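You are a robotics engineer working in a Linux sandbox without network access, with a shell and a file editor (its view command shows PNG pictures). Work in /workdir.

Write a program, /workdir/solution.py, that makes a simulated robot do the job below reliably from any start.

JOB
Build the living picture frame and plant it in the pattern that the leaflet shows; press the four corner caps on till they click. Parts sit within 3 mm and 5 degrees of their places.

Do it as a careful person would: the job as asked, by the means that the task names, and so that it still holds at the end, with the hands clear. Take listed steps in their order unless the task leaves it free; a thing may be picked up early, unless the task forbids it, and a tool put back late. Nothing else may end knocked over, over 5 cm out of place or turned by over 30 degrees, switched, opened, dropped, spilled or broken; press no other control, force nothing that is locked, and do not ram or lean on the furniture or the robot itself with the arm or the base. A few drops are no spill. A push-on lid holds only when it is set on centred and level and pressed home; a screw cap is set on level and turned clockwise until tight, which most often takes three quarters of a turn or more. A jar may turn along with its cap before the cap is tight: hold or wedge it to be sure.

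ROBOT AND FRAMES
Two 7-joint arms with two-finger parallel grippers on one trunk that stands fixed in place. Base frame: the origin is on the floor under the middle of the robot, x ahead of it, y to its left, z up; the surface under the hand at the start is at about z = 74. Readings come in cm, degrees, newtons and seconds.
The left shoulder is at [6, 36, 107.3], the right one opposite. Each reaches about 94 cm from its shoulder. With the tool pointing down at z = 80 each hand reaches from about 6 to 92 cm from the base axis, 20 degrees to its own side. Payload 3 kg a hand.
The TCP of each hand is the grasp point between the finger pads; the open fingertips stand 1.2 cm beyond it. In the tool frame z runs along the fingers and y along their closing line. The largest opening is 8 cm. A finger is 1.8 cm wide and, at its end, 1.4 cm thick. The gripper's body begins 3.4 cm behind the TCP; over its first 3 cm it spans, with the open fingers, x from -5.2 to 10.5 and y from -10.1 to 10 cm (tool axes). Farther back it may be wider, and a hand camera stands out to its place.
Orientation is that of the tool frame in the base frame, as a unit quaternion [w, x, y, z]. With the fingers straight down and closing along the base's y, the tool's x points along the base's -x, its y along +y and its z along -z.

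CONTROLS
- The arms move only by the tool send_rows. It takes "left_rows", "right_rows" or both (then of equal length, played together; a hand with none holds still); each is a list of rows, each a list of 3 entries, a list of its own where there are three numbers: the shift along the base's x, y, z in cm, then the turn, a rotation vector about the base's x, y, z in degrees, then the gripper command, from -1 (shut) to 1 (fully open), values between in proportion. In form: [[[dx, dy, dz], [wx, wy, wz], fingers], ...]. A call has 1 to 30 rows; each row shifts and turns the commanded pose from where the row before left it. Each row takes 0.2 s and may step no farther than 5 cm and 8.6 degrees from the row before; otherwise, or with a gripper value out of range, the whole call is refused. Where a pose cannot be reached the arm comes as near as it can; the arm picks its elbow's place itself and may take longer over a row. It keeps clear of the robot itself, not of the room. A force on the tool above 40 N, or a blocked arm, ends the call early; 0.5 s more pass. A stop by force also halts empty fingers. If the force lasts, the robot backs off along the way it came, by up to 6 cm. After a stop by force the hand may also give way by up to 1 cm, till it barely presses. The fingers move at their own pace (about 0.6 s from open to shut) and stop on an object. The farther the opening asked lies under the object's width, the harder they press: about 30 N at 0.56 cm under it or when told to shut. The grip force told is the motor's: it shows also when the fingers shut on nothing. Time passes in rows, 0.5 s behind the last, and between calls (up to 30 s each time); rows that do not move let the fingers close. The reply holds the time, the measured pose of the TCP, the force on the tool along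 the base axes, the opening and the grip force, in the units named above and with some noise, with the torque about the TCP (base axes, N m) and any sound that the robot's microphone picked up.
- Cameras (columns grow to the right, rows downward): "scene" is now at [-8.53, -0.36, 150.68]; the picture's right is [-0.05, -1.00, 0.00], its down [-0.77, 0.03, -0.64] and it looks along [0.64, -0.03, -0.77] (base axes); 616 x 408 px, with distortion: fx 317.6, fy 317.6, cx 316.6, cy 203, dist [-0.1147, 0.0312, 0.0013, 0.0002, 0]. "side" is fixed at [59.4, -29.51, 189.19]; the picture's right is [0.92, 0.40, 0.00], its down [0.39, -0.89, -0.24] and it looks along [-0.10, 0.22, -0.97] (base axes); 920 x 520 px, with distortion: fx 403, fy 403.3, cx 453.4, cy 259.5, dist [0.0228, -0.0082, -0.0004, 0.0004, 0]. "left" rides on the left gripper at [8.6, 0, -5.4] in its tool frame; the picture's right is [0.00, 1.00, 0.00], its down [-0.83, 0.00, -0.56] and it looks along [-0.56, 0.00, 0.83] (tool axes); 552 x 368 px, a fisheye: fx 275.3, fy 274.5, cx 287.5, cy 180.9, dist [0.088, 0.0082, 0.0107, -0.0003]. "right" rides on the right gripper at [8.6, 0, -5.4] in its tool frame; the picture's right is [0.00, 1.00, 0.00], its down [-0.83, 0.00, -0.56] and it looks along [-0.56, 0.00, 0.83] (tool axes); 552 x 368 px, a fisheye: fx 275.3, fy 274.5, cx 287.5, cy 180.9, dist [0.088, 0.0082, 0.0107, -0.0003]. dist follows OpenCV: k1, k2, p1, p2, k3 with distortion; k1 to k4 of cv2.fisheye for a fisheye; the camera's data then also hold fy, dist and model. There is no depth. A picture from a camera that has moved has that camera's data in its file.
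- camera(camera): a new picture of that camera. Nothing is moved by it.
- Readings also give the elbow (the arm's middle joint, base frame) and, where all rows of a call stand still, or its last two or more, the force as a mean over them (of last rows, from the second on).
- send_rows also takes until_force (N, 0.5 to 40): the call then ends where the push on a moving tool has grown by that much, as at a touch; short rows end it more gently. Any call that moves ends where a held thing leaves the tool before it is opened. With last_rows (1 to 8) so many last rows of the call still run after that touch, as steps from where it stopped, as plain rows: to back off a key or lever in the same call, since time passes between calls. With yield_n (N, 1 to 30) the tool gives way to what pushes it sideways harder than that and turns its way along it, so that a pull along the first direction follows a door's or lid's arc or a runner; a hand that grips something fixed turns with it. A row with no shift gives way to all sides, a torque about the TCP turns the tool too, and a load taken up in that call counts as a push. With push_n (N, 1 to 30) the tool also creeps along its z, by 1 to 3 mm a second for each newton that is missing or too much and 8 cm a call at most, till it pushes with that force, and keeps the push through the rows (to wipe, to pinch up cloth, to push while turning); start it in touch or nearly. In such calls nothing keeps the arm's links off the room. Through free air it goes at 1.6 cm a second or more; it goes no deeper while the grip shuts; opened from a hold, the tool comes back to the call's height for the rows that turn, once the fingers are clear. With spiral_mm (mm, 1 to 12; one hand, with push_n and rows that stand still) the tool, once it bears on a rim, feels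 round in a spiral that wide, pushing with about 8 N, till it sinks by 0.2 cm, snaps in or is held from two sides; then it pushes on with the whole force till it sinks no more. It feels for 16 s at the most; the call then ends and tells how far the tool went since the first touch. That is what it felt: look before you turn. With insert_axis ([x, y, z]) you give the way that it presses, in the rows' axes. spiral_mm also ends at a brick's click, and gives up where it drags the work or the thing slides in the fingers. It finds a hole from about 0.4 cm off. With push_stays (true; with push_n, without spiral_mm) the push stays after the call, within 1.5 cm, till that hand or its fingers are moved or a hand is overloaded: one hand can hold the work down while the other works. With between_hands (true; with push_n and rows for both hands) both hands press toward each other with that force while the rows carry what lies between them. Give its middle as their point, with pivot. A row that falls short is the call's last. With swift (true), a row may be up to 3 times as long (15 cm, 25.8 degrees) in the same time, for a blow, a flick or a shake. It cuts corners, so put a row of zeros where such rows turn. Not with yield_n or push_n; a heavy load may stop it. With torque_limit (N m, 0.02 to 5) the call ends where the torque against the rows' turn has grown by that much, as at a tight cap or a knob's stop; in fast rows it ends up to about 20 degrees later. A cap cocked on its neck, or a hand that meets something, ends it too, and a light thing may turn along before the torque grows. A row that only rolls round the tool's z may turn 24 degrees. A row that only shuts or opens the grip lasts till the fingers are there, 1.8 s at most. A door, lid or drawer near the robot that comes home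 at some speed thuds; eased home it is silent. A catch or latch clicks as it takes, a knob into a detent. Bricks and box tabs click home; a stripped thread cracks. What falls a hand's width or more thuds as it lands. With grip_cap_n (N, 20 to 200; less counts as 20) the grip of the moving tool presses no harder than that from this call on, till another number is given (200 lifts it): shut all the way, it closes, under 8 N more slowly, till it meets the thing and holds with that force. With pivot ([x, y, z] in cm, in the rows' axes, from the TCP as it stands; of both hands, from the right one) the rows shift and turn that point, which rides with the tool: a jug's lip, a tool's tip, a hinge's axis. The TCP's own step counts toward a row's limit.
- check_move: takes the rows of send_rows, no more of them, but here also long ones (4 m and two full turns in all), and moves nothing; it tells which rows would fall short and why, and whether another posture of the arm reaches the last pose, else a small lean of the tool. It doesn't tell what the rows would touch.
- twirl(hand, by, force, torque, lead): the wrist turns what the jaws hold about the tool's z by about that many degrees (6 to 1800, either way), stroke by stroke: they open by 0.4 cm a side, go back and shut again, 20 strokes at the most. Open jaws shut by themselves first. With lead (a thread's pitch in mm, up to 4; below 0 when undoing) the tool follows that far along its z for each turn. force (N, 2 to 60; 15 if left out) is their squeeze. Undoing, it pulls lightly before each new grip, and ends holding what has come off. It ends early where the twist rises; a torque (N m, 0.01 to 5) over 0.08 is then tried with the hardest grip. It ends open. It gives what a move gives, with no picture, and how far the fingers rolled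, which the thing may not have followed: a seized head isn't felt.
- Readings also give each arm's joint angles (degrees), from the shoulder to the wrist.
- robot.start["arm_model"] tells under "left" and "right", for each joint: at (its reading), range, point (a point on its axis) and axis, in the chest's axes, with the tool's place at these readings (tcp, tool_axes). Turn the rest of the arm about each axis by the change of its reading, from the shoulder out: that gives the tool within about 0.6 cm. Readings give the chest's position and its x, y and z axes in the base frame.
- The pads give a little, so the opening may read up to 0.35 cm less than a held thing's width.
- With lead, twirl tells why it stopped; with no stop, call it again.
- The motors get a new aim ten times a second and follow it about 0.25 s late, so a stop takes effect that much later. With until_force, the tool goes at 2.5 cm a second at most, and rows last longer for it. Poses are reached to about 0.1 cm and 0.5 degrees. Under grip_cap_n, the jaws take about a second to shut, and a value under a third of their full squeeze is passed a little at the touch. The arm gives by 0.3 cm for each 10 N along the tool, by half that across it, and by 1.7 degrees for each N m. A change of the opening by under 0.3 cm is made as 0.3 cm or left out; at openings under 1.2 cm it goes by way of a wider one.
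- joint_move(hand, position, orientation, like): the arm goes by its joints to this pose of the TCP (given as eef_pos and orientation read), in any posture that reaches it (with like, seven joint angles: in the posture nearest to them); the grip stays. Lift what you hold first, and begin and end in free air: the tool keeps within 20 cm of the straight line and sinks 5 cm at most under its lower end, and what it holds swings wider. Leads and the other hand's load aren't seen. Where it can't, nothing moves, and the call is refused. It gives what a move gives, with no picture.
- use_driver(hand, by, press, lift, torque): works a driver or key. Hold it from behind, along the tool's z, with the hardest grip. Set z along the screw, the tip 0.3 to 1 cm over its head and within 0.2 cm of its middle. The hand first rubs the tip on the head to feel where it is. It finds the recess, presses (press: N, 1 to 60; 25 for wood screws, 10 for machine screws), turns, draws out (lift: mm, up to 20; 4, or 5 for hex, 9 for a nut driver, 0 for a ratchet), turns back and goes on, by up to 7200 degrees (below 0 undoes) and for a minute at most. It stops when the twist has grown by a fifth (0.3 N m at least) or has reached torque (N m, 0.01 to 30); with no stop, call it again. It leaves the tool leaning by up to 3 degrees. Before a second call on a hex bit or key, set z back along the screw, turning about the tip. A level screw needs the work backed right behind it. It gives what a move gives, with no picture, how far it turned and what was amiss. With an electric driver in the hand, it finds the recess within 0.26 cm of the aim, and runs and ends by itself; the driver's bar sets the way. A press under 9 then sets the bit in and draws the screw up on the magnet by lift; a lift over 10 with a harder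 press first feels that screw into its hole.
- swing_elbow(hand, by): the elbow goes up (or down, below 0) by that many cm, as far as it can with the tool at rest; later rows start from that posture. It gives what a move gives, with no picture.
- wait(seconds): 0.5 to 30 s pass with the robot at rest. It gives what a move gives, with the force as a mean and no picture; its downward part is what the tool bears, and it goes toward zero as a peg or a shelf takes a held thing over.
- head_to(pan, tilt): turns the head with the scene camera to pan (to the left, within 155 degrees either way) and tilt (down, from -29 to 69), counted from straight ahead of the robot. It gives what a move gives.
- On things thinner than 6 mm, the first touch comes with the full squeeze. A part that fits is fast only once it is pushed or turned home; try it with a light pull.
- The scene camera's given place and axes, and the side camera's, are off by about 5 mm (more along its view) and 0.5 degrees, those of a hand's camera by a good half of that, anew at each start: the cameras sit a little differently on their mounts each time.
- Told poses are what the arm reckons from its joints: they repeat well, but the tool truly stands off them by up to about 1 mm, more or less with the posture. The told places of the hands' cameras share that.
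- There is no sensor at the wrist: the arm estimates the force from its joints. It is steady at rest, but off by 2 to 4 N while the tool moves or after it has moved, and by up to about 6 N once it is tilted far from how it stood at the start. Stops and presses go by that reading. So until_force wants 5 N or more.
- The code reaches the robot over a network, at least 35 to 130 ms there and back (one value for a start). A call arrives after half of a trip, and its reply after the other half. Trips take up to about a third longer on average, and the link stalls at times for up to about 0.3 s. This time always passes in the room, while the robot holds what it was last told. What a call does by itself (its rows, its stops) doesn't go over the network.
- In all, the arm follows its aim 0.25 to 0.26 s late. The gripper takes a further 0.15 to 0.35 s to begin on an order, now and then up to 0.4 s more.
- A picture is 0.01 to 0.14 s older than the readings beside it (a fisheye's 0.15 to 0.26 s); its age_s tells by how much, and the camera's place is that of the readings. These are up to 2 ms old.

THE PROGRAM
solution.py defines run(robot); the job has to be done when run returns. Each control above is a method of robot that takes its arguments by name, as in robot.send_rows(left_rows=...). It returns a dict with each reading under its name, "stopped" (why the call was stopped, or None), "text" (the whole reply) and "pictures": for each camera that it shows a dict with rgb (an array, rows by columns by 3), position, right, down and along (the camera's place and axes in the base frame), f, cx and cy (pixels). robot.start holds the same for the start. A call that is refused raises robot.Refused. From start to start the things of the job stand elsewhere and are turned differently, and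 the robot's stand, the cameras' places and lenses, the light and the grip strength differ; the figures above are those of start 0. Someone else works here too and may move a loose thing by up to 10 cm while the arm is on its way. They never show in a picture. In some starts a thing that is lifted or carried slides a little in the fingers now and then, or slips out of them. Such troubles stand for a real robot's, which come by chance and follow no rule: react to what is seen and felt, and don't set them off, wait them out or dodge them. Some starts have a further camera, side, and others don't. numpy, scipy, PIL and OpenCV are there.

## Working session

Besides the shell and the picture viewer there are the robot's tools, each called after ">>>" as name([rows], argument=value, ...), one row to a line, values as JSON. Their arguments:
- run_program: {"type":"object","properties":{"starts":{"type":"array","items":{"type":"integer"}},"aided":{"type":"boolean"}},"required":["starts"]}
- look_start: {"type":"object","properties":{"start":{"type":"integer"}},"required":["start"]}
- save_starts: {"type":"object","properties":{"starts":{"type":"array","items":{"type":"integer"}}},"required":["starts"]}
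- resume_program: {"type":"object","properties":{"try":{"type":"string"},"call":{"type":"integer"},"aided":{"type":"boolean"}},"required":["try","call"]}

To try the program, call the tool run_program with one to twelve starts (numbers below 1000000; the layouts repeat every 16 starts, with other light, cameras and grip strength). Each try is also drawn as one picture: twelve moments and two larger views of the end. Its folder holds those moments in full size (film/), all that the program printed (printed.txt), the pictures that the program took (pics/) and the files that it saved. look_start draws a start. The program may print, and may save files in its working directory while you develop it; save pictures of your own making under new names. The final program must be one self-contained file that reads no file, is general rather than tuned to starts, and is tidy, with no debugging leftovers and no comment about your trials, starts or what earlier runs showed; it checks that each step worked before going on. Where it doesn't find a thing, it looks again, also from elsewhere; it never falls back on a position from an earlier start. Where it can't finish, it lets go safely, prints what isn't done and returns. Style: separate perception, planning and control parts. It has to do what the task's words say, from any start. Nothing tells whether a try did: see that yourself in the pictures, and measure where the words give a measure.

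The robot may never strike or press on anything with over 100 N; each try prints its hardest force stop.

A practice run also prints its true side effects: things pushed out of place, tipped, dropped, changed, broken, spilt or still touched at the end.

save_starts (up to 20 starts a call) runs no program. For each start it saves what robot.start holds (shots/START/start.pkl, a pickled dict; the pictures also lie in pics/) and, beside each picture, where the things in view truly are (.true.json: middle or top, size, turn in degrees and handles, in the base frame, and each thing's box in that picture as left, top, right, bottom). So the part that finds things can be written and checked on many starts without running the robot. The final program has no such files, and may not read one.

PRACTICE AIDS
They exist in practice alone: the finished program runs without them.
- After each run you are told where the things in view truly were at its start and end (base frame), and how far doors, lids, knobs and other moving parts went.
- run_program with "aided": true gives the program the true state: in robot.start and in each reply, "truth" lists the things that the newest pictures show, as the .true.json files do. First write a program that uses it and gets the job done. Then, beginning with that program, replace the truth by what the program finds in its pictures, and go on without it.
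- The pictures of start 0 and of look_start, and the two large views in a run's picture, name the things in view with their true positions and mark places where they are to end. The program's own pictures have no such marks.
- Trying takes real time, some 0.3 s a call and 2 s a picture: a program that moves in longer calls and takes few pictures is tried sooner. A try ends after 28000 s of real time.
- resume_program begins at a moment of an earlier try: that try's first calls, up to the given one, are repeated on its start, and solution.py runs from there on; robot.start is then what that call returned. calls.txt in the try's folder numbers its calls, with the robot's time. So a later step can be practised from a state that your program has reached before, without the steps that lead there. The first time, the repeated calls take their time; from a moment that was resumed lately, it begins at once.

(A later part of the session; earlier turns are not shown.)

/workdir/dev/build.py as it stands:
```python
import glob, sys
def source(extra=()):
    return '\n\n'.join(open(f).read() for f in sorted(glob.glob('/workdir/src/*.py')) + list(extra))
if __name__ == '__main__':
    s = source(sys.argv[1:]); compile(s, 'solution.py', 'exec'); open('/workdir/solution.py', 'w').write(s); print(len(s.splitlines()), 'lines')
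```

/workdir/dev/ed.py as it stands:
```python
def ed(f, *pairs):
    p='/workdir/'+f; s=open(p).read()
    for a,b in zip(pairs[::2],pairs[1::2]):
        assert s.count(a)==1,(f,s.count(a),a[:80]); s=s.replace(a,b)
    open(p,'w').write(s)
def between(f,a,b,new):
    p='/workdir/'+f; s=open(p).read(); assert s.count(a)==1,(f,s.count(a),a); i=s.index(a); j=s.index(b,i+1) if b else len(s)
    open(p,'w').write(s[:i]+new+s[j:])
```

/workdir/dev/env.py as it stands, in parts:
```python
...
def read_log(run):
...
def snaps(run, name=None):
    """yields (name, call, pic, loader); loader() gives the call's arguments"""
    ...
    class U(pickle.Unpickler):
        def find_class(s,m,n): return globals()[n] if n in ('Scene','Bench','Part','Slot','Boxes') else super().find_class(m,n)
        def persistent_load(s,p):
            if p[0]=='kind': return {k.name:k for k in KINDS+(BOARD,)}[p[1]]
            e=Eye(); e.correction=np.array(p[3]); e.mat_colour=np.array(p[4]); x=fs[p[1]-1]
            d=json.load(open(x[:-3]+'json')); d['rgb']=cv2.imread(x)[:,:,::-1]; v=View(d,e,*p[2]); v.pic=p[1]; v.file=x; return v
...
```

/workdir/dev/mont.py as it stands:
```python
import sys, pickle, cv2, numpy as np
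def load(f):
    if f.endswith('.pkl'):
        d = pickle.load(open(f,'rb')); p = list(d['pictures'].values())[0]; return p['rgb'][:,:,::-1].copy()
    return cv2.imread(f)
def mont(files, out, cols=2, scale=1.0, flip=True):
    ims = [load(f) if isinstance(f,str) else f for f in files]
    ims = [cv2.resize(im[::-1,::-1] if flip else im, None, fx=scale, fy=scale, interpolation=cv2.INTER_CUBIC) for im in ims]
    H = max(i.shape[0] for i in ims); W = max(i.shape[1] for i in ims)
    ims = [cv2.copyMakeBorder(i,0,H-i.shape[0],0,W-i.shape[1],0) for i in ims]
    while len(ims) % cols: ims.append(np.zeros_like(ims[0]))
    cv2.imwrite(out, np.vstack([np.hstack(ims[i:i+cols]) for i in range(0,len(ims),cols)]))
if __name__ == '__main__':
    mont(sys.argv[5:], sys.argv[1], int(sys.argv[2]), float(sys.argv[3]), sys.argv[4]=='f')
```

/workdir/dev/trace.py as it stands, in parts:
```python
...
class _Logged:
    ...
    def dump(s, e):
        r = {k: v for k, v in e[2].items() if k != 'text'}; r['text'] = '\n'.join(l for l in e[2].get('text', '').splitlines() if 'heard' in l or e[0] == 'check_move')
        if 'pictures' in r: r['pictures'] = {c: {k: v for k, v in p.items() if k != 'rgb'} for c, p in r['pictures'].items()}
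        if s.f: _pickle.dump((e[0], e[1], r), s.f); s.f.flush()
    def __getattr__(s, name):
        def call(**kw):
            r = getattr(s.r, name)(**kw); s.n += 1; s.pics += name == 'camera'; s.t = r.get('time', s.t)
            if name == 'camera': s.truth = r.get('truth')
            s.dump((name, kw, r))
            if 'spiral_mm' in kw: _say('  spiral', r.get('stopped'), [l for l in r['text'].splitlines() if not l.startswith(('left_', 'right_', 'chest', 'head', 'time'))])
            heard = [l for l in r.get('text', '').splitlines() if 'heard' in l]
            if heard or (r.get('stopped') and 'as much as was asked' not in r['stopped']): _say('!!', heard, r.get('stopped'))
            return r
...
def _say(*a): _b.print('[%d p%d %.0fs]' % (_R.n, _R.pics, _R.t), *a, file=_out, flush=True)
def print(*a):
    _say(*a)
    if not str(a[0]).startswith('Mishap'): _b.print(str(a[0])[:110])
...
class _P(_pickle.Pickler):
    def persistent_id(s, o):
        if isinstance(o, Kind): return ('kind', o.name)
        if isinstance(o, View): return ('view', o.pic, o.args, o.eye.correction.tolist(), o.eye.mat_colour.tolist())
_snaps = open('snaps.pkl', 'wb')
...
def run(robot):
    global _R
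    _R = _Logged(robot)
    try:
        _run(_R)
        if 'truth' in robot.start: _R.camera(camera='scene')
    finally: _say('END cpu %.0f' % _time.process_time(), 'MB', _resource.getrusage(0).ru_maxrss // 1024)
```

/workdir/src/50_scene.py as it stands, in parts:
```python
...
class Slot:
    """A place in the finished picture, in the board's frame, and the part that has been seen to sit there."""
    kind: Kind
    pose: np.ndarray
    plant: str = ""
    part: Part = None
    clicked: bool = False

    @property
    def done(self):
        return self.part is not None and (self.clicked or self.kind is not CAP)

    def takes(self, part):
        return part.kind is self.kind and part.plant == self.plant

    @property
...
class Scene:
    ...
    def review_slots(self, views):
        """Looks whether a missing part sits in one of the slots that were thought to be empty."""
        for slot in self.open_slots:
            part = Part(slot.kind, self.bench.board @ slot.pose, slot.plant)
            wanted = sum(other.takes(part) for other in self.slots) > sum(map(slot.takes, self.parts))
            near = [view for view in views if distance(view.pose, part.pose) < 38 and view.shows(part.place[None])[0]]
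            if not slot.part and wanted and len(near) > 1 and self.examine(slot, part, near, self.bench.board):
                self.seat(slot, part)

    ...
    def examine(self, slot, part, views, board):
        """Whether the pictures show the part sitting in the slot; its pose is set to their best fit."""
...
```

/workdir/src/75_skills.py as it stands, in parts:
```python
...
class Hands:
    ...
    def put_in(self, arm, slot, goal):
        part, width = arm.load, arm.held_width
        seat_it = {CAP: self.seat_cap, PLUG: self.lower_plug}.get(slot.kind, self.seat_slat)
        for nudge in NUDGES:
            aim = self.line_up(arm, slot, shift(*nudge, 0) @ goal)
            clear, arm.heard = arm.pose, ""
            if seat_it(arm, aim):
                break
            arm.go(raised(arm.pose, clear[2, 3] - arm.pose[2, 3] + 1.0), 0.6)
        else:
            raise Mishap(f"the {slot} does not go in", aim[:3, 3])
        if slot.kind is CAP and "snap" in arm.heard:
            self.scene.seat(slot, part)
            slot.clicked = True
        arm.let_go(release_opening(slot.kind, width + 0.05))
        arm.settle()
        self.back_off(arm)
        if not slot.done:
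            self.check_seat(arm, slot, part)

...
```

>>> run_program(starts=[3,15,2,6,13,5,11,16], aided=true)

```text
start 3: the program crashed; ended at 104 s after 76 calls; force stops 0; side effects: none; picture: runs/012_start3/film.png
truly, at the start (base frame, cm): long frame side middle [53.7, -17.2, 76.9], turned 6.0 degrees; short frame side middle [64.4, -32.0, 76.9], turned 171.0 degrees; long frame side middle [55.0, -24.5, 76.9], turned 0.0 degrees; short frame side middle [76.5, -47.4, 75.0], turned -178.0 degrees; long divider middle [41.5, 0.5, 76.8], turned -90.0 degrees; short divider middle [44.5, -31.0, 76.6], turned 0.0 degrees; short divider middle [44.5, -35.5, 76.6], turned 0.0 degrees; short divider middle [44.5, -40.0, 76.6], turned 0.0 degrees; purple echeveria plug middle [68.6, 43.0, 77.8], turned 173.0 degrees; blue echeveria plug middle [48.9, 42.6, 77.8], turned -99.0 degrees; golden sedum plug middle [62.1, 30.7, 77.9], turned 57.0 degrees; houseleek plug middle [39.5, 41.8, 77.8], turned 44.0 degrees; houseleek plug middle [72.8, 30.7, 77.8], turned 152.0 degrees; golden sedum plug middle [46.5, 31.2, 77.9], turned -90.0 degrees; blue echeveria plug middle [65.9, 19.2, 77.8], turned -156.0 degrees; purple echeveria plug middle [58.7, 47.8, 77.4], turned -109.0 degrees
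truly, at the end (base frame, cm): long frame side middle [53.7, -17.2, 76.9], turned 6.0 degrees; short frame side middle [64.4, -32.0, 76.9], turned 171.0 degrees; long frame side middle [55.0, -24.5, 76.9], turned 0.0 degrees; short frame side middle [76.5, -47.4, 75.0], turned -178.0 degrees; long divider middle [41.5, 0.5, 76.8], turned -90.0 degrees; short divider middle [44.5, -31.0, 76.6], turned 0.0 degrees; short divider middle [44.5, -35.5, 76.6], turned 0.0 degrees; short divider middle [44.5, -40.0, 76.6], turned 0.0 degrees; purple echeveria plug middle [68.6, 43.0, 77.8], turned 173.0 degrees; blue echeveria plug middle [48.9, 42.6, 77.8], turned -99.0 degrees; golden sedum plug middle [62.1, 30.7, 77.9], turned 57.0 degrees; houseleek plug middle [39.5, 41.8, 77.8], turned 44.0 degrees; houseleek plug middle [72.8, 30.7, 77.8], turned 152.0 degrees; golden sedum plug middle [46.5, 31.2, 77.9], turned -90.0 degrees; blue echeveria plug middle [65.9, 19.2, 77.8], turned -156.0 degrees; purple echeveria plug middle [58.7, 47.8, 77.4], turned -109.0 degrees
Traceback (most recent call last):
  File "solution.py", line 2254, in run
    _run(_R)
    ~~~~^^^^
  File "solution.py", line 2168, in run
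    job.prepare()
    ~~~~~~~~~~~^^
  File "solution.py", line 2044, in prepare
    self.search_side(arm, views[arm])
    ~~~~~~~~~~~~~~~~^^^^^^^^^^^^^^^^^
  File "solution.py", line 2032, in search_side
    self.scene.search(views, corners.min(0), corners.max(0) + (58, 0))
    ~~~~~~~~~~~~~~~~~^^^^^^^^^^^^^^^^^^^^^^^^^^^^^^^^^^^^^^^^^^^^^^^^^
  File "solution.py", line 2220, in g
    r = f(*a, **k)
  File "solution.py", line 2219, in g
    t = _time.process_time(); b = before(*a, **k) if before else None
                                  ~~~~~~^^^^^^^^^
  File "solution.py", line 2237, in <lambda>
    for _n in ('search', 'track', 'track_held', 'board_in', 'board_among', 'examine', 'stranger_near'): _wrap(Scene, _n, lambda *a, _n=_n: _keep(_n, *a))
                                                                                                                                           ~~~~~^^^^^^^^
  File "solution.py", line 2214, in _keep
    import io; b = io.BytesIO(); _P(b).dump(a); _pickle.dump((name, _R.n, _R.pics, b.getvalue()), _snaps); _snaps.flush()
                                 ~~~~~~~~~~^^^
_pickle.PicklingError: Can't pickle <class '<run_path>.Scene'>: import of module '<run_path>' failed

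start 15: the program crashed; ended at 112 s after 80 calls; force stops 0; side effects: none; picture: runs/012_start15/film.png
truly, at the start (base frame, cm): long frame side middle [70.0, -29.0, 76.9], turned 0.0 degrees; short frame side middle [88.7, -40.5, 76.9], turned 8.0 degrees; long frame side middle [70.0, -34.5, 76.9], turned 0.0 degrees; short frame side middle [88.3, -54.1, 76.9], turned -94.0 degrees; long divider middle [56.5, -9.5, 76.8], turned -90.0 degrees; short divider middle [59.5, -41.0, 76.6], turned 0.0 degrees; short divider middle [59.5, -45.5, 76.6], turned 0.0 degrees; short divider middle [59.5, -50.0, 76.6], turned 0.0 degrees; purple echeveria plug middle [87.0, 34.6, 77.8], turned -47.0 degrees; blue echeveria plug middle [53.3, 36.9, 77.5], turned 106.0 degrees; golden sedum plug middle [84.4, 20.8, 77.9], turned 0.0 degrees; houseleek plug middle [61.5, 12.4, 77.8], turned -90.0 degrees; houseleek plug middle [70.5, 34.0, 77.8], turned -136.0 degrees; golden sedum plug middle [81.5, 13.0, 77.9], turned 159.0 degrees; blue echeveria plug middle [72.8, 25.6, 77.8], turned 106.0 degrees; purple echeveria plug middle [83.1, 27.5, 77.8], turned 5.0 degrees
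truly, at the end (base frame, cm): long frame side middle [70.0, -29.0, 76.9], turned 0.0 degrees; short frame side middle [88.7, -40.5, 76.9], turned 8.0 degrees; long frame side middle [70.0, -34.5, 76.9], turned 0.0 degrees; short frame side middle [88.3, -54.1, 76.9], turned -94.0 degrees; long divider middle [56.5, -9.5, 76.8], turned -90.0 degrees; short divider middle [59.5, -41.0, 76.6], turned 0.0 degrees; short divider middle [59.5, -45.5, 76.6], turned 0.0 degrees; short divider middle [59.5, -50.0, 76.6], turned 0.0 degrees; purple echeveria plug middle [87.0, 34.6, 77.8], turned -47.0 degrees; blue echeveria plug middle [53.3, 36.9, 77.5], turned 106.0 degrees; golden sedum plug middle [84.4, 20.8, 77.9], turned 0.0 degrees; houseleek plug middle [61.5, 12.4, 77.8], turned -90.0 degrees; houseleek plug middle [70.5, 34.0, 77.8], turned -136.0 degrees; golden sedum plug middle [81.5, 13.0, 77.9], turned 159.0 degrees; blue echeveria plug middle [72.8, 25.6, 77.8], turned 106.0 degrees; purple echeveria plug middle [83.1, 27.5, 77.8], turned 5.0 degrees
Traceback (most recent call last):
  File "solution.py", line 2254, in run
    _run(_R)
    ~~~~^^^^
  File "solution.py", line 2168, in run
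    job.prepare()
    ~~~~~~~~~~~^^
  File "solution.py", line 2044, in prepare
    self.search_side(arm, views[arm])
    ~~~~~~~~~~~~~~~~^^^^^^^^^^^^^^^^^
  File "solution.py", line 2032, in search_side
    self.scene.search(views, corners.min(0), corners.max(0) + (58, 0))
    ~~~~~~~~~~~~~~~~~^^^^^^^^^^^^^^^^^^^^^^^^^^^^^^^^^^^^^^^^^^^^^^^^^
  File "solution.py", line 2220, in g
    r = f(*a, **k)
  File "solution.py", line 2219, in g
    t = _time.process_time(); b = before(*a, **k) if before else None
                                  ~~~~~~^^^^^^^^^
  File "solution.py", line 2237, in <lambda>
    for _n in ('search', 'track', 'track_held', 'board_in', 'board_among', 'examine', 'stranger_near'): _wrap(Scene, _n, lambda *a, _n=_n: _keep(_n, *a))
                                                                                                                                           ~~~~~^^^^^^^^
  File "solution.py", line 2214, in _keep
    import io; b = io.BytesIO(); _P(b).dump(a); _pickle.dump((name, _R.n, _R.pics, b.getvalue()), _snaps); _snaps.flush()
                                 ~~~~~~~~~~^^^
_pickle.PicklingError: Can't pickle <class '<run_path>.Scene'>: import of module '<run_path>' failed

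start 2: the program crashed; ended at 113 s after 81 calls; force stops 0; side effects: none; picture: runs/012_start2/film.png
truly, at the start (base frame, cm): long frame side middle [60.0, -14.0, 76.9], turned 0.0 degrees; short frame side middle [81.1, -36.3, 76.9], turned -72.0 degrees; long frame side middle [60.0, -19.5, 76.9], turned 0.0 degrees; short frame side middle [66.5, -30.2, 76.9], turned 0.0 degrees; long divider middle [46.5, 5.5, 76.8], turned -90.0 degrees; short divider middle [49.5, -26.0, 76.6], turned 0.0 degrees; short divider middle [49.5, -30.5, 76.6], turned 0.0 degrees; short divider middle [49.5, -35.0, 76.6], turned 0.0 degrees; purple echeveria plug middle [67.4, 24.2, 77.8], turned 130.0 degrees; blue echeveria plug middle [48.1, 48.5, 77.8], turned -90.0 degrees; golden sedum plug middle [68.6, 32.5, 77.9], turned 17.0 degrees; houseleek plug middle [69.4, 52.6, 77.3], turned -4.0 degrees; houseleek plug middle [68.5, 44.7, 77.8], turned -20.0 degrees; golden sedum plug middle [58.0, 46.9, 77.9], turned 126.0 degrees; blue echeveria plug middle [77.8, 38.4, 77.8], turned -16.0 degrees; purple echeveria plug middle [78.7, 48.6, 77.8], turned -41.0 degrees
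truly, at the end (base frame, cm): long frame side middle [60.0, -14.0, 76.9], turned 0.0 degrees; short frame side middle [81.1, -36.3, 76.9], turned -72.0 degrees; long frame side middle [60.0, -19.5, 76.9], turned 0.0 degrees; short frame side middle [66.5, -30.2, 76.9], turned 0.0 degrees; long divider middle [46.5, 5.5, 76.8], turned -90.0 degrees; short divider middle [49.5, -26.0, 76.6], turned 0.0 degrees; short divider middle [49.5, -30.5, 76.6], turned 0.0 degrees; short divider middle [49.5, -35.0, 76.6], turned 0.0 degrees; purple echeveria plug middle [67.4, 24.2, 77.8], turned 130.0 degrees; blue echeveria plug middle [48.1, 48.5, 77.8], turned -90.0 degrees; golden sedum plug middle [68.6, 32.5, 77.9], turned 17.0 degrees; houseleek plug middle [69.4, 52.6, 77.3], turned -4.0 degrees; houseleek plug middle [68.5, 44.7, 77.8], turned -20.0 degrees; golden sedum plug middle [58.0, 46.9, 77.9], turned 126.0 degrees; blue echeveria plug middle [77.8, 38.4, 77.8], turned -16.0 degrees; purple echeveria plug middle [78.7, 48.6, 77.8], turned -41.0 degrees
Traceback (most recent call last):
  File "solution.py", line 2254, in run
    _run(_R)
    ~~~~^^^^
  File "solution.py", line 2168, in run
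    job.prepare()
    ~~~~~~~~~~~^^
  File "solution.py", line 2044, in prepare
    self.search_side(arm, views[arm])
    ~~~~~~~~~~~~~~~~^^^^^^^^^^^^^^^^^
  File "solution.py", line 2032, in search_side
    self.scene.search(views, corners.min(0), corners.max(0) + (58, 0))
    ~~~~~~~~~~~~~~~~~^^^^^^^^^^^^^^^^^^^^^^^^^^^^^^^^^^^^^^^^^^^^^^^^^
  File "solution.py", line 2220, in g
    r = f(*a, **k)
  File "solution.py", line 2219, in g
    t = _time.process_time(); b = before(*a, **k) if before else None
                                  ~~~~~~^^^^^^^^^
  File "solution.py", line 2237, in <lambda>
    for _n in ('search', 'track', 'track_held', 'board_in', 'board_among', 'examine', 'stranger_near'): _wrap(Scene, _n, lambda *a, _n=_n: _keep(_n, *a))
                                                                                                                                           ~~~~~^^^^^^^^
  File "solution.py", line 2214, in _keep
    import io; b = io.BytesIO(); _P(b).dump(a); _pickle.dump((name, _R.n, _R.pics, b.getvalue()), _snaps); _snaps.flush()
                                 ~~~~~~~~~~^^^
_pickle.PicklingError: Can't pickle <class '<run_path>.Scene'>: import of module '<run_path>' failed

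start 6: the program crashed; ended at 112 s after 77 calls; force stops 0; side effects: none; picture: runs/012_start6/film.png
truly, at the start (base frame, cm): long frame side middle [65.0, -14.0, 76.9], turned 0.0 degrees; short frame side middle [71.5, -25.0, 76.9], turned 0.0 degrees; long frame side middle [65.0, -19.5, 76.9], turned 0.0 degrees; short frame side middle [85.8, -25.4, 76.9], turned 103.0 degrees; long divider middle [51.5, 5.5, 76.8], turned -90.0 degrees; short divider middle [54.5, -26.0, 76.6], turned 0.0 degrees; short divider middle [54.5, -30.5, 76.6], turned 0.0 degrees; short divider middle [54.5, -35.0, 76.6], turned 0.0 degrees; purple echeveria plug middle [74.3, 23.5, 77.8], turned -117.0 degrees; blue echeveria plug middle [50.7, 49.4, 77.8], turned -30.0 degrees; golden sedum plug middle [73.0, 33.9, 77.9], turned -126.0 degrees; houseleek plug middle [56.5, 27.4, 77.8], turned -90.0 degrees; houseleek plug middle [63.7, 47.2, 77.8], turned -172.0 degrees; golden sedum plug middle [83.1, 44.3, 77.9], turned -18.0 degrees; blue echeveria plug middle [84.3, 31.7, 77.8], turned 42.0 degrees; purple echeveria plug middle [72.5, 44.7, 77.8], turned 93.0 degrees
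truly, at the end (base frame, cm): long frame side middle [65.0, -14.0, 76.9], turned 0.0 degrees; short frame side middle [71.5, -25.0, 76.9], turned 0.0 degrees; long frame side middle [65.0, -19.5, 76.9], turned 0.0 degrees; short frame side middle [85.8, -25.4, 76.9], turned 103.0 degrees; long divider middle [51.5, 5.5, 76.8], turned -90.0 degrees; short divider middle [54.5, -26.0, 76.6], turned 0.0 degrees; short divider middle [54.5, -30.5, 76.6], turned 0.0 degrees; short divider middle [54.5, -35.0, 76.6], turned 0.0 degrees; purple echeveria plug middle [74.3, 23.5, 77.8], turned -117.0 degrees; blue echeveria plug middle [50.7, 49.4, 77.8], turned -30.0 degrees; golden sedum plug middle [73.0, 33.9, 77.9], turned -126.0 degrees; houseleek plug middle [56.5, 27.4, 77.8], turned -90.0 degrees; houseleek plug middle [63.7, 47.2, 77.8], turned -172.0 degrees; golden sedum plug middle [83.1, 44.3, 77.9], turned -18.0 degrees; blue echeveria plug middle [84.3, 31.7, 77.8], turned 42.0 degrees; purple echeveria plug middle [72.5, 44.7, 77.8], turned 93.0 degrees
Traceback (most recent call last):
  File "solution.py", line 2254, in run
    _run(_R)
    ~~~~^^^^
  File "solution.py", line 2168, in run
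    job.prepare()
    ~~~~~~~~~~~^^
  File "solution.py", line 2044, in prepare
    self.search_side(arm, views[arm])
    ~~~~~~~~~~~~~~~~^^^^^^^^^^^^^^^^^
  File "solution.py", line 2032, in search_side
    self.scene.search(views, corners.min(0), corners.max(0) + (58, 0))
    ~~~~~~~~~~~~~~~~~^^^^^^^^^^^^^^^^^^^^^^^^^^^^^^^^^^^^^^^^^^^^^^^^^
  File "solution.py", line 2220, in g
    r = f(*a, **k)
  File "solution.py", line 2219, in g
    t = _time.process_time(); b = before(*a, **k) if before else None
                                  ~~~~~~^^^^^^^^^
  File "solution.py", line 2237, in <lambda>
    for _n in ('search', 'track', 'track_held', 'board_in', 'board_among', 'examine', 'stranger_near'): _wrap(Scene, _n, lambda *a, _n=_n: _keep(_n, *a))
                                                                                                                                           ~~~~~^^^^^^^^
  File "solution.py", line 2214, in _keep
    import io; b = io.BytesIO(); _P(b).dump(a); _pickle.dump((name, _R.n, _R.pics, b.getvalue()), _snaps); _snaps.flush()
                                 ~~~~~~~~~~^^^
_pickle.PicklingError: Can't pickle <class '<run_path>.Scene'>: import of module '<run_path>' failed

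start 13: the program crashed; ended at 108 s after 75 calls; force stops 0; side effects: none; picture: runs/012_start13/film.png
truly, at the start (base frame, cm): long frame side middle [50.0, -19.0, 76.9], turned 0.0 degrees; short frame side middle [56.5, -30.0, 76.9], turned 0.0 degrees; long frame side middle [50.0, -24.5, 76.9], turned 0.0 degrees; short frame side middle [67.9, -36.0, 76.9], turned 0.0 degrees; long divider middle [36.5, 0.5, 76.8], turned -90.0 degrees; short divider middle [39.5, -31.0, 76.6], turned 0.0 degrees; short divider middle [39.5, -35.5, 76.6], turned 0.0 degrees; short divider middle [39.5, -40.0, 76.6], turned 0.0 degrees; purple echeveria plug middle [51.7, 47.8, 77.3], turned -85.0 degrees; blue echeveria plug middle [34.9, 43.4, 77.8], turned 23.0 degrees; golden sedum plug middle [72.9, 26.9, 77.9], turned -171.0 degrees; houseleek plug middle [41.5, 22.4, 77.8], turned -90.0 degrees; houseleek plug middle [69.4, 35.1, 77.8], turned 122.0 degrees; golden sedum plug middle [44.2, 41.8, 77.9], turned 166.0 degrees; blue echeveria plug middle [64.4, 43.9, 77.8], turned 1.0 degrees; purple echeveria plug middle [53.4, 23.8, 77.8], turned -60.0 degrees
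truly, at the end (base frame, cm): long frame side middle [50.0, -19.0, 76.9], turned 0.0 degrees; short frame side middle [56.5, -30.0, 76.9], turned 0.0 degrees; long frame side middle [50.0, -24.5, 76.9], turned 0.0 degrees; short frame side middle [67.9, -36.0, 76.9], turned 0.0 degrees; long divider middle [36.5, 0.5, 76.8], turned -90.0 degrees; short divider middle [39.5, -31.0, 76.6], turned 0.0 degrees; short divider middle [39.5, -35.5, 76.6], turned 0.0 degrees; short divider middle [39.5, -40.0, 76.6], turned 0.0 degrees; purple echeveria plug middle [51.7, 47.8, 77.3], turned -85.0 degrees; blue echeveria plug middle [34.9, 43.4, 77.8], turned 23.0 degrees; golden sedum plug middle [72.9, 26.9, 77.9], turned -171.0 degrees; houseleek plug middle [41.5, 22.4, 77.8], turned -90.0 degrees; houseleek plug middle [69.4, 35.1, 77.8], turned 122.0 degrees; golden sedum plug middle [44.2, 41.8, 77.9], turned 166.0 degrees; blue echeveria plug middle [64.4, 43.9, 77.8], turned 1.0 degrees; purple echeveria plug middle [53.4, 23.8, 77.8], turned -60.0 degrees
Traceback (most recent call last):
  File "solution.py", line 2254, in run
    _run(_R)
    ~~~~^^^^
  File "solution.py", line 2168, in run
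    job.prepare()
    ~~~~~~~~~~~^^
  File "solution.py", line 2044, in prepare
    self.search_side(arm, views[arm])
    ~~~~~~~~~~~~~~~~^^^^^^^^^^^^^^^^^
  File "solution.py", line 2032, in search_side
    self.scene.search(views, corners.min(0), corners.max(0) + (58, 0))
    ~~~~~~~~~~~~~~~~~^^^^^^^^^^^^^^^^^^^^^^^^^^^^^^^^^^^^^^^^^^^^^^^^^
  File "solution.py", line 2220, in g
    r = f(*a, **k)
  File "solution.py", line 2219, in g
    t = _time.process_time(); b = before(*a, **k) if before else None
                                  ~~~~~~^^^^^^^^^
  File "solution.py", line 2237, in <lambda>
    for _n in ('search', 'track', 'track_held', 'board_in', 'board_among', 'examine', 'stranger_near'): _wrap(Scene, _n, lambda *a, _n=_n: _keep(_n, *a))
                                                                                                                                           ~~~~~^^^^^^^^
  File "solution.py", line 2214, in _keep
    import io; b = io.BytesIO(); _P(b).dump(a); _pickle.dump((name, _R.n, _R.pics, b.getvalue()), _snaps); _snaps.flush()
                                 ~~~~~~~~~~^^^
_pickle.PicklingError: Can't pickle <class '<run_path>.Scene'>: import of module '<run_path>' failed

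start 5: the program crashed; ended at 114 s after 80 calls; force stops 0; side effects: none; picture: runs/012_start5/film.png
truly, at the start (base frame, cm): long frame side middle [60.0, -14.0, 76.9], turned 0.0 degrees; short frame side middle [66.5, -25.0, 76.9], turned 0.0 degrees; long frame side middle [60.0, -19.5, 76.9], turned 0.0 degrees; short frame side middle [66.5, -30.2, 76.9], turned 0.0 degrees; long divider middle [46.5, 5.5, 76.8], turned -90.0 degrees; short divider middle [49.5, -26.0, 76.6], turned 0.0 degrees; short divider middle [49.5, -30.5, 76.6], turned 0.0 degrees; short divider middle [49.5, -35.0, 76.6], turned 0.0 degrees; purple echeveria plug middle [68.8, 26.7, 77.8], turned -98.0 degrees; blue echeveria plug middle [45.4, 51.9, 77.5], turned 142.0 degrees; golden sedum plug middle [57.1, 52.6, 77.5], turned -57.0 degrees; houseleek plug middle [61.7, 29.1, 77.8], turned 3.0 degrees; houseleek plug middle [79.5, 35.7, 77.8], turned 67.0 degrees; golden sedum plug middle [67.1, 43.7, 77.9], turned 17.0 degrees; blue echeveria plug middle [69.8, 52.2, 77.5], turned -110.0 degrees; purple echeveria plug middle [64.2, 36.2, 77.8], turned -3.0 degrees
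truly, at the end (base frame, cm): long frame side middle [60.0, -14.0, 76.9], turned 0.0 degrees; short frame side middle [66.5, -25.0, 76.9], turned 0.0 degrees; long frame side middle [60.0, -19.5, 76.9], turned 0.0 degrees; short frame side middle [66.5, -30.2, 76.9], turned 0.0 degrees; long divider middle [46.5, 5.5, 76.8], turned -90.0 degrees; short divider middle [49.5, -26.0, 76.6], turned 0.0 degrees; short divider middle [49.5, -30.5, 76.6], turned 0.0 degrees; short divider middle [49.5, -35.0, 76.6], turned 0.0 degrees; purple echeveria plug middle [68.8, 26.7, 77.8], turned -98.0 degrees; blue echeveria plug middle [45.4, 51.9, 77.5], turned 142.0 degrees; golden sedum plug middle [57.1, 52.6, 77.5], turned -57.0 degrees; houseleek plug middle [61.7, 29.1, 77.8], turned 3.0 degrees; houseleek plug middle [79.5, 35.7, 77.8], turned 67.0 degrees; golden sedum plug middle [67.1, 43.7, 77.9], turned 17.0 degrees; blue echeveria plug middle [69.8, 52.2, 77.5], turned -110.0 degrees; purple echeveria plug middle [64.2, 36.2, 77.8], turned -3.0 degrees
Traceback (most recent call last):
  File "solution.py", line 2254, in run
    _run(_R)
    ~~~~^^^^
  File "solution.py", line 2168, in run
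    job.prepare()
    ~~~~~~~~~~~^^
  File "solution.py", line 2044, in prepare
    self.search_side(arm, views[arm])
    ~~~~~~~~~~~~~~~~^^^^^^^^^^^^^^^^^
  File "solution.py", line 2032, in search_side
    self.scene.search(views, corners.min(0), corners.max(0) + (58, 0))
    ~~~~~~~~~~~~~~~~~^^^^^^^^^^^^^^^^^^^^^^^^^^^^^^^^^^^^^^^^^^^^^^^^^
  File "solution.py", line 2220, in g
    r = f(*a, **k)
  File "solution.py", line 2219, in g
    t = _time.process_time(); b = before(*a, **k) if before else None
                                  ~~~~~~^^^^^^^^^
  File "solution.py", line 2237, in <lambda>
    for _n in ('search', 'track', 'track_held', 'board_in', 'board_among', 'examine', 'stranger_near'): _wrap(Scene, _n, lambda *a, _n=_n: _keep(_n, *a))
                                                                                                                                           ~~~~~^^^^^^^^
  File "solution.py", line 2214, in _keep
    import io; b = io.BytesIO(); _P(b).dump(a); _pickle.dump((name, _R.n, _R.pics, b.getvalue()), _snaps); _snaps.flush()
                                 ~~~~~~~~~~^^^
_pickle.PicklingError: Can't pickle <class '<run_path>.Scene'>: import of module '<run_path>' failed

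start 11: the program crashed; ended at 109 s after 77 calls; force stops 0; side effects: none; picture: runs/012_start11/film.png
truly, at the start (base frame, cm): long frame side middle [55.0, -19.0, 76.9], turned 0.0 degrees; short frame side middle [61.5, -30.0, 76.9], turned 0.0 degrees; long frame side middle [55.0, -24.5, 76.9], turned 0.0 degrees; short frame side middle [61.5, -35.2, 76.9], turned 0.0 degrees; long divider middle [41.5, 0.5, 76.8], turned -90.0 degrees; short divider middle [44.5, -31.0, 76.6], turned 0.0 degrees; short divider middle [44.5, -35.5, 76.6], turned 0.0 degrees; short divider middle [44.5, -40.0, 76.6], turned 0.0 degrees; purple echeveria plug middle [62.9, 18.4, 77.8], turned 163.0 degrees; blue echeveria plug middle [48.5, 43.2, 77.8], turned 100.0 degrees; golden sedum plug middle [73.0, 39.0, 77.9], turned 92.0 degrees; houseleek plug middle [46.5, 22.4, 77.8], turned -90.0 degrees; houseleek plug middle [40.2, 39.8, 77.8], turned -9.0 degrees; golden sedum plug middle [64.5, 40.2, 77.9], turned -178.0 degrees; blue echeveria plug middle [55.4, 47.0, 77.4], turned -177.0 degrees; purple echeveria plug middle [71.6, 27.9, 77.8], turned 176.0 degrees
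truly, at the end (base frame, cm): long frame side middle [55.0, -19.0, 76.9], turned 0.0 degrees; short frame side middle [61.5, -30.0, 76.9], turned 0.0 degrees; long frame side middle [55.0, -24.5, 76.9], turned 0.0 degrees; short frame side middle [61.5, -35.2, 76.9], turned 0.0 degrees; long divider middle [41.5, 0.5, 76.8], turned -90.0 degrees; short divider middle [44.5, -31.0, 76.6], turned 0.0 degrees; short divider middle [44.5, -35.5, 76.6], turned 0.0 degrees; short divider middle [44.5, -40.0, 76.6], turned 0.0 degrees; purple echeveria plug middle [62.9, 18.4, 77.8], turned 163.0 degrees; blue echeveria plug middle [48.5, 43.2, 77.8], turned 100.0 degrees; golden sedum plug middle [73.0, 39.0, 77.9], turned 92.0 degrees; houseleek plug middle [46.5, 22.4, 77.8], turned -90.0 degrees; houseleek plug middle [40.2, 39.8, 77.8], turned -9.0 degrees; golden sedum plug middle [64.5, 40.2, 77.9], turned -178.0 degrees; blue echeveria plug middle [55.4, 47.0, 77.4], turned -177.0 degrees; purple echeveria plug middle [71.6, 27.9, 77.8], turned 176.0 degrees
Traceback (most recent call last):
  File "solution.py", line 2254, in run
    _run(_R)
    ~~~~^^^^
  File "solution.py", line 2168, in run
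    job.prepare()
    ~~~~~~~~~~~^^
  File "solution.py", line 2044, in prepare
    self.search_side(arm, views[arm])
    ~~~~~~~~~~~~~~~~^^^^^^^^^^^^^^^^^
  File "solution.py", line 2032, in search_side
    self.scene.search(views, corners.min(0), corners.max(0) + (58, 0))
    ~~~~~~~~~~~~~~~~~^^^^^^^^^^^^^^^^^^^^^^^^^^^^^^^^^^^^^^^^^^^^^^^^^
  File "solution.py", line 2220, in g
    r = f(*a, **k)
  File "solution.py", line 2219, in g
    t = _time.process_time(); b = before(*a, **k) if before else None
                                  ~~~~~~^^^^^^^^^
  File "solution.py", line 2237, in <lambda>
    for _n in ('search', 'track', 'track_held', 'board_in', 'board_among', 'examine', 'stranger_near'): _wrap(Scene, _n, lambda *a, _n=_n: _keep(_n, *a))
                                                                                                                                           ~~~~~^^^^^^^^
  File "solution.py", line 2214, in _keep
    import io; b = io.BytesIO(); _P(b).dump(a); _pickle.dump((name, _R.n, _R.pics, b.getvalue()), _snaps); _snaps.flush()
                                 ~~~~~~~~~~^^^
_pickle.PicklingError: Can't pickle <class '<run_path>.Scene'>: import of module '<run_path>' failed

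start 16: the program crashed; ended at 107 s after 75 calls; force stops 0; side effects: none; picture: runs/012_start16/film.png
truly, at the start (base frame, cm): long frame side middle [55.0, -24.0, 76.9], turned 0.0 degrees; short frame side middle [75.6, -44.7, 76.9], turned 178.0 degrees; long frame side middle [55.0, -29.5, 76.9], turned 0.0 degrees; short frame side middle [61.5, -40.2, 76.9], turned 0.0 degrees; long divider middle [41.5, -4.5, 76.8], turned -90.0 degrees; short divider middle [44.5, -36.0, 76.6], turned 0.0 degrees; short divider middle [44.5, -40.5, 76.6], turned 0.0 degrees; short divider middle [44.5, -45.0, 76.6], turned 0.0 degrees; purple echeveria plug middle [56.4, 15.6, 77.8], turned 93.0 degrees; blue echeveria plug middle [41.2, 38.5, 77.8], turned 105.0 degrees; golden sedum plug middle [65.8, 14.0, 77.9], turned 136.0 degrees; houseleek plug middle [46.5, 17.4, 77.8], turned -90.0 degrees; houseleek plug middle [48.9, 36.6, 77.8], turned 134.0 degrees; golden sedum plug middle [46.5, 26.2, 77.9], turned -90.0 degrees; blue echeveria plug middle [67.9, 25.2, 77.8], turned -173.0 degrees; purple echeveria plug middle [70.2, 35.8, 77.8], turned 38.0 degrees
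truly, at the end (base frame, cm): long frame side middle [55.0, -24.0, 76.9], turned 0.0 degrees; short frame side middle [75.6, -44.7, 76.9], turned 178.0 degrees; long frame side middle [55.0, -29.5, 76.9], turned 0.0 degrees; short frame side middle [61.5, -40.2, 76.9], turned 0.0 degrees; long divider middle [41.5, -4.5, 76.8], turned -90.0 degrees; short divider middle [44.5, -36.0, 76.6], turned 0.0 degrees; short divider middle [44.5, -40.5, 76.6], turned 0.0 degrees; short divider middle [44.5, -45.0, 76.6], turned 0.0 degrees; purple echeveria plug middle [56.4, 15.6, 77.8], turned 93.0 degrees; blue echeveria plug middle [41.2, 38.5, 77.8], turned 105.0 degrees; golden sedum plug middle [65.8, 14.0, 77.9], turned 136.0 degrees; houseleek plug middle [46.5, 17.4, 77.8], turned -90.0 degrees; houseleek plug middle [48.9, 36.6, 77.8], turned 134.0 degrees; golden sedum plug middle [46.5, 26.2, 77.9], turned -90.0 degrees; blue echeveria plug middle [67.9, 25.2, 77.8], turned -173.0 degrees; purple echeveria plug middle [70.2, 35.8, 77.8], turned 38.0 degrees
Traceback (most recent call last):
  File "solution.py", line 2254, in run
    _run(_R)
    ~~~~^^^^
  File "solution.py", line 2168, in run
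    job.prepare()
    ~~~~~~~~~~~^^
  File "solution.py", line 2044, in prepare
    self.search_side(arm, views[arm])
    ~~~~~~~~~~~~~~~~^^^^^^^^^^^^^^^^^
  File "solution.py", line 2032, in search_side
    self.scene.search(views, corners.min(0), corners.max(0) + (58, 0))
    ~~~~~~~~~~~~~~~~~^^^^^^^^^^^^^^^^^^^^^^^^^^^^^^^^^^^^^^^^^^^^^^^^^
  File "solution.py", line 2220, in g
    r = f(*a, **k)
  File "solution.py", line 2219, in g
    t = _time.process_time(); b = before(*a, **k) if before else None
                                  ~~~~~~^^^^^^^^^
  File "solution.py", line 2237, in <lambda>
    for _n in ('search', 'track', 'track_held', 'board_in', 'board_among', 'examine', 'stranger_near'): _wrap(Scene, _n, lambda *a, _n=_n: _keep(_n, *a))
                                                                                                                                           ~~~~~^^^^^^^^
  File "solution.py", line 2214, in _keep
    import io; b = io.BytesIO(); _P(b).dump(a); _pickle.dump((name, _R.n, _R.pics, b.getvalue()), _snaps); _snaps.flush()
                                 ~~~~~~~~~~^^^
_pickle.PicklingError: Can't pickle <class '<run_path>.Scene'>: import of module '<run_path>' failed
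```

```bash
cd /workdir; python3 - <<'EOF'
import sys; sys.path.insert(0,'dev')
from ed import *
ed('dev/trace.py',"""        if isinstance(o, Kind): return ('kind', o.name)
""","""        if isinstance(o, type) and o in (Scene, Bench, Part, Slot, Boxes): return ('class', o.__name__)
        if isinstance(o, Kind): return ('kind', o.name)
""","""    finally: _say(""","""    except Exception as e:
        _say(_traceback.format_exc()); _b.print('CRASH', repr(e)[:150])
    finally: _say(""",
"""            s.dump((name, kw, r))
""","""            s.dump((name, kw, r))
""")
ed('dev/env.py',"""        def find_class(s,m,n): return globals()[n] if n in ('Scene','Bench','Part','Slot','Boxes') else super().find_class(m,n)
        def persistent_load(s,p):
""","""        def persistent_load(s,p):
            if p[0]=='class': return globals()[p[1]]
""")
open('dev/replay.py','w').write('''# usage: replay.py RUN  -- runs the present solution.py against a logged run (smoke test); output in /tmp/replay
import sys, os, runpy, numpy as np, cv2
sys.path.insert(0,'/workdir/dev')
from env import read_log
L=read_log('/workdir/runs/'+sys.argv[1])
def full(r):
    for p in (r.get('pictures') or {}).values():
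        if p.get('file') and os.path.exists(p['file']): p['rgb']=cv2.imread(p['file'])[:,:,::-1]
    return r
class R:
    class Refused(Exception): pass
    start=full(L[0][2]); n=0
    def __getattr__(s,name):
        def call(**kw):
            R.n+=1
            if R.n>=len(L) or L[R.n][0]!=name: raise SystemExit(f'diverged at {R.n} of {len(L)}: {name}')
            return full(dict(L[R.n][2]))
        return call
os.makedirs('/tmp/replay',exist_ok=True); os.chdir('/tmp/replay')
runpy.run_path('/workdir/solution.py')['run'](R())
''')
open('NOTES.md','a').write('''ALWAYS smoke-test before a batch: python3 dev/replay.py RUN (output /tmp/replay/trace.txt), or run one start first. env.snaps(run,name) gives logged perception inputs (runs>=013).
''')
EOF
python3 dev/build.py dev/trace.py; timeout 500 python3 dev/replay.py 011_start1; tail -22 /tmp/replay/trace.txt | cut -c1-170
```

```text
2259 lines
Stopped, because the right arm did not get through: it fell short. Not in place: any of the parts.
[2 p0 6s] Stopped, because the right arm did not get through: it fell short. Not in place: any of the parts.
[2 p0 6s] END cpu 1 MB 138diverged at 3 of 592: send_rows
```

```bash
cd /workdir; timeout 500 python3 dev/replay.py 012_start3; tail -6 /tmp/replay/trace.txt | cut -c1-200; ls -la /tmp/replay
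```

```text
[76 p21 104s]   examine False 5 [-0.14  0.04  0.01] [0.15 1.37]
[76 p21 104s]   examine False 4 [ 0.02 -0.08 -0.01] [0.08 0.34]
[76 p21 104s] search 11.6s dropped [] new ['long side [55.0, -24.5, 76.9] t0', 'long side [53.7, -17.2, 76.9] t0', 'short side [64.4, -32.0, 76.9] t0', 'short side [76.5, -47.4, 75.1] t96', 'long divi
[76 p21 104s] search 7.5s dropped [] new ['gold plug [62.1, 30.7, 76.4] t0', 'green plug [72.9, 30.7, 76.4] t0', 'green plug [39.6, 41.9, 76.4] t0', 'gold plug [46.5, 31.2, 76.4] t0', 'blue plug [65.9
[76 p21 104s] PLAN 2.1s long side [55.0, -24.5, 76.9] t0 -> long side at x 6.5, y 0.0 of the board r c0.6 o4.2 k0 g[4.9, -0.0, 0.9] yaw 0>90 tilt 0>0
[76 p21 104s] END cpu 25 MB 284
total 316
drwxr-xr-x 2 agent agent   4096 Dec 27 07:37 .
drwxrwxrwt 5 root  root    4096 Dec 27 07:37 ..
-rw-r--r-- 1 agent agent 268468 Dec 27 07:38 log.pkl
-rw-r--r-- 1 agent agent  39082 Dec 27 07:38 snaps.pkl
-rw-r--r-- 1 agent agent   1715 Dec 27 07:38 trace.txtdiverged at 77 of 77: send_rows
```

```bash
cd /workdir; python3 - <<'EOF'
import sys; sys.path.insert(0,'dev')
from ed import *
ed('src/50_scene.py','''    clicked: bool = False
''','''    tried: bool = False
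    clicked: bool = False
''','if not slot.part and wanted and len(near) > 1 and self.examine(slot, part, near, self.bench.board):',
'''if slot.tried and not slot.part and wanted and near and self.examine(slot, part, near, self.bench.board):''')
ed('src/75_skills.py','''        part, width = arm.load, arm.held_width
''','''        part, width, slot.tried = arm.load, arm.held_width, True
''')
EOF
python3 dev/build.py dev/trace.py; rm -rf runs/012_*
```

```text
2260 lines
```

>>> run_program(starts=[3,15,2], aided=true)

```text
start 3: the program ran to its end; ended at 303 s after 200 calls; force stops 0; side effects: lp short1 is still touched; picture: runs/013_start3/film.png
truly, at the start (base frame, cm): long frame side middle [53.7, -17.2, 76.9], turned 6.0 degrees; short frame side middle [64.4, -32.0, 76.9], turned 171.0 degrees; long frame side middle [55.0, -24.5, 76.9], turned 0.0 degrees; short frame side middle [76.5, -47.4, 75.0], turned -178.0 degrees; long divider middle [41.5, 0.5, 76.8], turned -90.0 degrees; short divider middle [44.5, -31.0, 76.6], turned 0.0 degrees; short divider middle [44.5, -35.5, 76.6], turned 0.0 degrees; short divider middle [44.5, -40.0, 76.6], turned 0.0 degrees; purple echeveria plug middle [68.6, 43.0, 77.8], turned 173.0 degrees; blue echeveria plug middle [48.9, 42.6, 77.8], turned -99.0 degrees; golden sedum plug middle [62.1, 30.7, 77.9], turned 57.0 degrees; houseleek plug middle [39.5, 41.8, 77.8], turned 44.0 degrees; houseleek plug middle [72.8, 30.7, 77.8], turned 152.0 degrees; golden sedum plug middle [46.5, 31.2, 77.9], turned -90.0 degrees; blue echeveria plug middle [65.9, 19.2, 77.8], turned -156.0 degrees; purple echeveria plug middle [58.7, 47.8, 77.4], turned -109.0 degrees
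truly, at the end (base frame, cm): long frame side middle [50.5, 0.6, 78.1], turned 90.0 degrees; short frame side middle [57.0, 12.8, 78.1], turned 180.0 degrees; long frame side middle [63.5, 0.6, 78.1], turned 90.0 degrees; short frame side middle [46.1, -0.2, 91.1], turned 0.0 degrees; long divider middle [41.5, 0.5, 76.8], turned -90.0 degrees; short divider middle [44.5, -31.0, 76.6], turned 0.0 degrees; short divider middle [44.5, -35.5, 76.6], turned 0.0 degrees; short divider middle [44.5, -40.0, 76.6], turned 0.0 degrees; purple echeveria plug middle [68.6, 43.0, 77.8], turned 173.0 degrees; blue echeveria plug middle [48.9, 42.6, 77.8], turned -99.0 degrees; golden sedum plug middle [62.1, 30.7, 77.9], turned 57.0 degrees; houseleek plug middle [39.5, 41.8, 77.8], turned 44.0 degrees; houseleek plug middle [72.8, 30.7, 77.8], turned 152.0 degrees; golden sedum plug middle [46.5, 31.2, 77.9], turned -90.0 degrees; blue echeveria plug middle [65.9, 19.2, 77.8], turned -156.0 degrees; purple echeveria plug middle [58.7, 47.8, 77.4], turned -109.0 degrees
Stopped, because no way was found to put in the short side at x 0.0, y -12.3 of the board. Not in place: short

start 15: the program ran to its end; ended at 796 s after 506 calls; force stops 1, the hardest at 47 N; side effects: lp back on the floor; lp long0 on the floor; lp long1 on the floor; lp short1 on the floor; picture: runs/013_start15/film.png
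truly, at the start (base frame, cm): long frame side middle [70.0, -29.0, 76.9], turned 0.0 degrees; short frame side middle [88.7, -40.5, 76.9], turned 8.0 degrees; long frame side middle [70.0, -34.5, 76.9], turned 0.0 degrees; short frame side middle [88.3, -54.1, 76.9], turned -94.0 degrees; long divider middle [56.5, -9.5, 76.8], turned -90.0 degrees; short divider middle [59.5, -41.0, 76.6], turned 0.0 degrees; short divider middle [59.5, -45.5, 76.6], turned 0.0 degrees; short divider middle [59.5, -50.0, 76.6], turned 0.0 degrees; purple echeveria plug middle [87.0, 34.6, 77.8], turned -47.0 degrees; blue echeveria plug middle [53.3, 36.9, 77.5], turned 106.0 degrees; golden sedum plug middle [84.4, 20.8, 77.9], turned 0.0 degrees; houseleek plug middle [61.5, 12.4, 77.8], turned -90.0 degrees; houseleek plug middle [70.5, 34.0, 77.8], turned -136.0 degrees; golden sedum plug middle [81.5, 13.0, 77.9], turned 159.0 degrees; blue echeveria plug middle [72.8, 25.6, 77.8], turned 106.0 degrees; purple echeveria plug middle [83.1, 27.5, 77.8], turned 5.0 degrees
truly, at the end (base frame, cm): long frame side middle [27.7, -16.9, 6.1], turned 173.0 degrees; short frame side middle [16.7, -9.1, 9.0], turned 82.0 degrees; long frame side middle [29.4, -4.3, 6.6], turned 173.0 degrees; short frame side middle [28.2, 14.2, 1.0], turned -152.0 degrees; long divider middle [52.3, -8.7, 75.3], turned -98.0 degrees; short divider middle [59.5, -41.0, 76.6], turned 0.0 degrees; short divider middle [59.5, -45.5, 76.6], turned 0.0 degrees; short divider middle [59.5, -50.0, 76.6], turned 0.0 degrees; purple echeveria plug middle [87.0, 34.6, 77.8], turned -47.0 degrees; blue echeveria plug middle [53.3, 36.9, 77.5], turned 106.0 degrees; golden sedum plug middle [84.4, 20.8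, 77.9], turned 0.0 degrees; houseleek plug middle [61.5, 14.9, 77.8], turned -115.0 degrees; houseleek plug middle [70.5, 34.0, 77.8], turned -136.0 degrees; golden sedum plug middle [81.5, 13.0, 77.9], turned 159.0 degrees; blue echeveria plug middle [72.8, 25.6, 77.8], turned 106.0 degrees; purple echeveria plug middle [83.1, 27.5, 77.8], turned 5.0 degrees
Stopped, because no way was found to put in the short side at x 0.0, y -12.3 of the board. Not in place: short

start 2: the program ran to its end; ended at 1079 s after 700 calls; force stops 0; side effects: none; picture: runs/013_start2/film.png
truly, at the start (base frame, cm): long frame side middle [60.0, -14.0, 76.9], turned 0.0 degrees; short frame side middle [81.1, -36.3, 76.9], turned -72.0 degrees; long frame side middle [60.0, -19.5, 76.9], turned 0.0 degrees; short frame side middle [66.5, -30.2, 76.9], turned 0.0 degrees; long divider middle [46.5, 5.5, 76.8], turned -90.0 degrees; short divider middle [49.5, -26.0, 76.6], turned 0.0 degrees; short divider middle [49.5, -30.5, 76.6], turned 0.0 degrees; short divider middle [49.5, -35.0, 76.6], turned 0.0 degrees; purple echeveria plug middle [67.4, 24.2, 77.8], turned 130.0 degrees; blue echeveria plug middle [48.1, 48.5, 77.8], turned -90.0 degrees; golden sedum plug middle [68.6, 32.5, 77.9], turned 17.0 degrees; houseleek plug middle [69.4, 52.6, 77.3], turned -4.0 degrees; houseleek plug middle [68.5, 44.7, 77.8], turned -20.0 degrees; golden sedum plug middle [58.0, 46.9, 77.9], turned 126.0 degrees; blue echeveria plug middle [77.8, 38.4, 77.8], turned -16.0 degrees; purple echeveria plug middle [78.7, 48.6, 77.8], turned -41.0 degrees
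truly, at the end (base frame, cm): long frame side middle [55.0, 5.3, 78.1], turned 90.0 degrees; short frame side middle [61.5, 17.4, 78.1], turned -1.0 degrees; long frame side middle [67.8, 5.1, 78.1], turned 90.0 degrees; short frame side middle [61.4, -7.0, 78.1], turned 180.0 degrees; long divider middle [61.4, 5.2, 77.6], turned -90.0 degrees; short divider middle [61.3, -0.6, 77.8], turned 0.0 degrees; short divider middle [61.5, 11.0, 77.8], turned 0.0 degrees; short divider middle [61.4, 5.2, 77.8], turned 0.0 degrees; purple echeveria plug middle [64.5, 13.9, 79.0], turned 180.0 degrees; blue echeveria plug middle [64.4, 8.1, 79.0], turned -91.0 degrees; golden sedum plug middle [58.5, 8.1, 79.1], turned 0.0 degrees; houseleek plug middle [58.6, 13.9, 79.0], turned -90.0 degrees; houseleek plug middle [64.5, -3.6, 79.0], turned 0.0 degrees; golden sedum plug middle [64.3, 2.2, 79.1], turned 90.0 degrees; blue echeveria plug middle [58.5, 2.3, 79.0], turned 0.0 degrees; purple echeveria plug middle [58.5, -3.5, 79.0], turned -90.0 degrees
The frame is built and planted.
```

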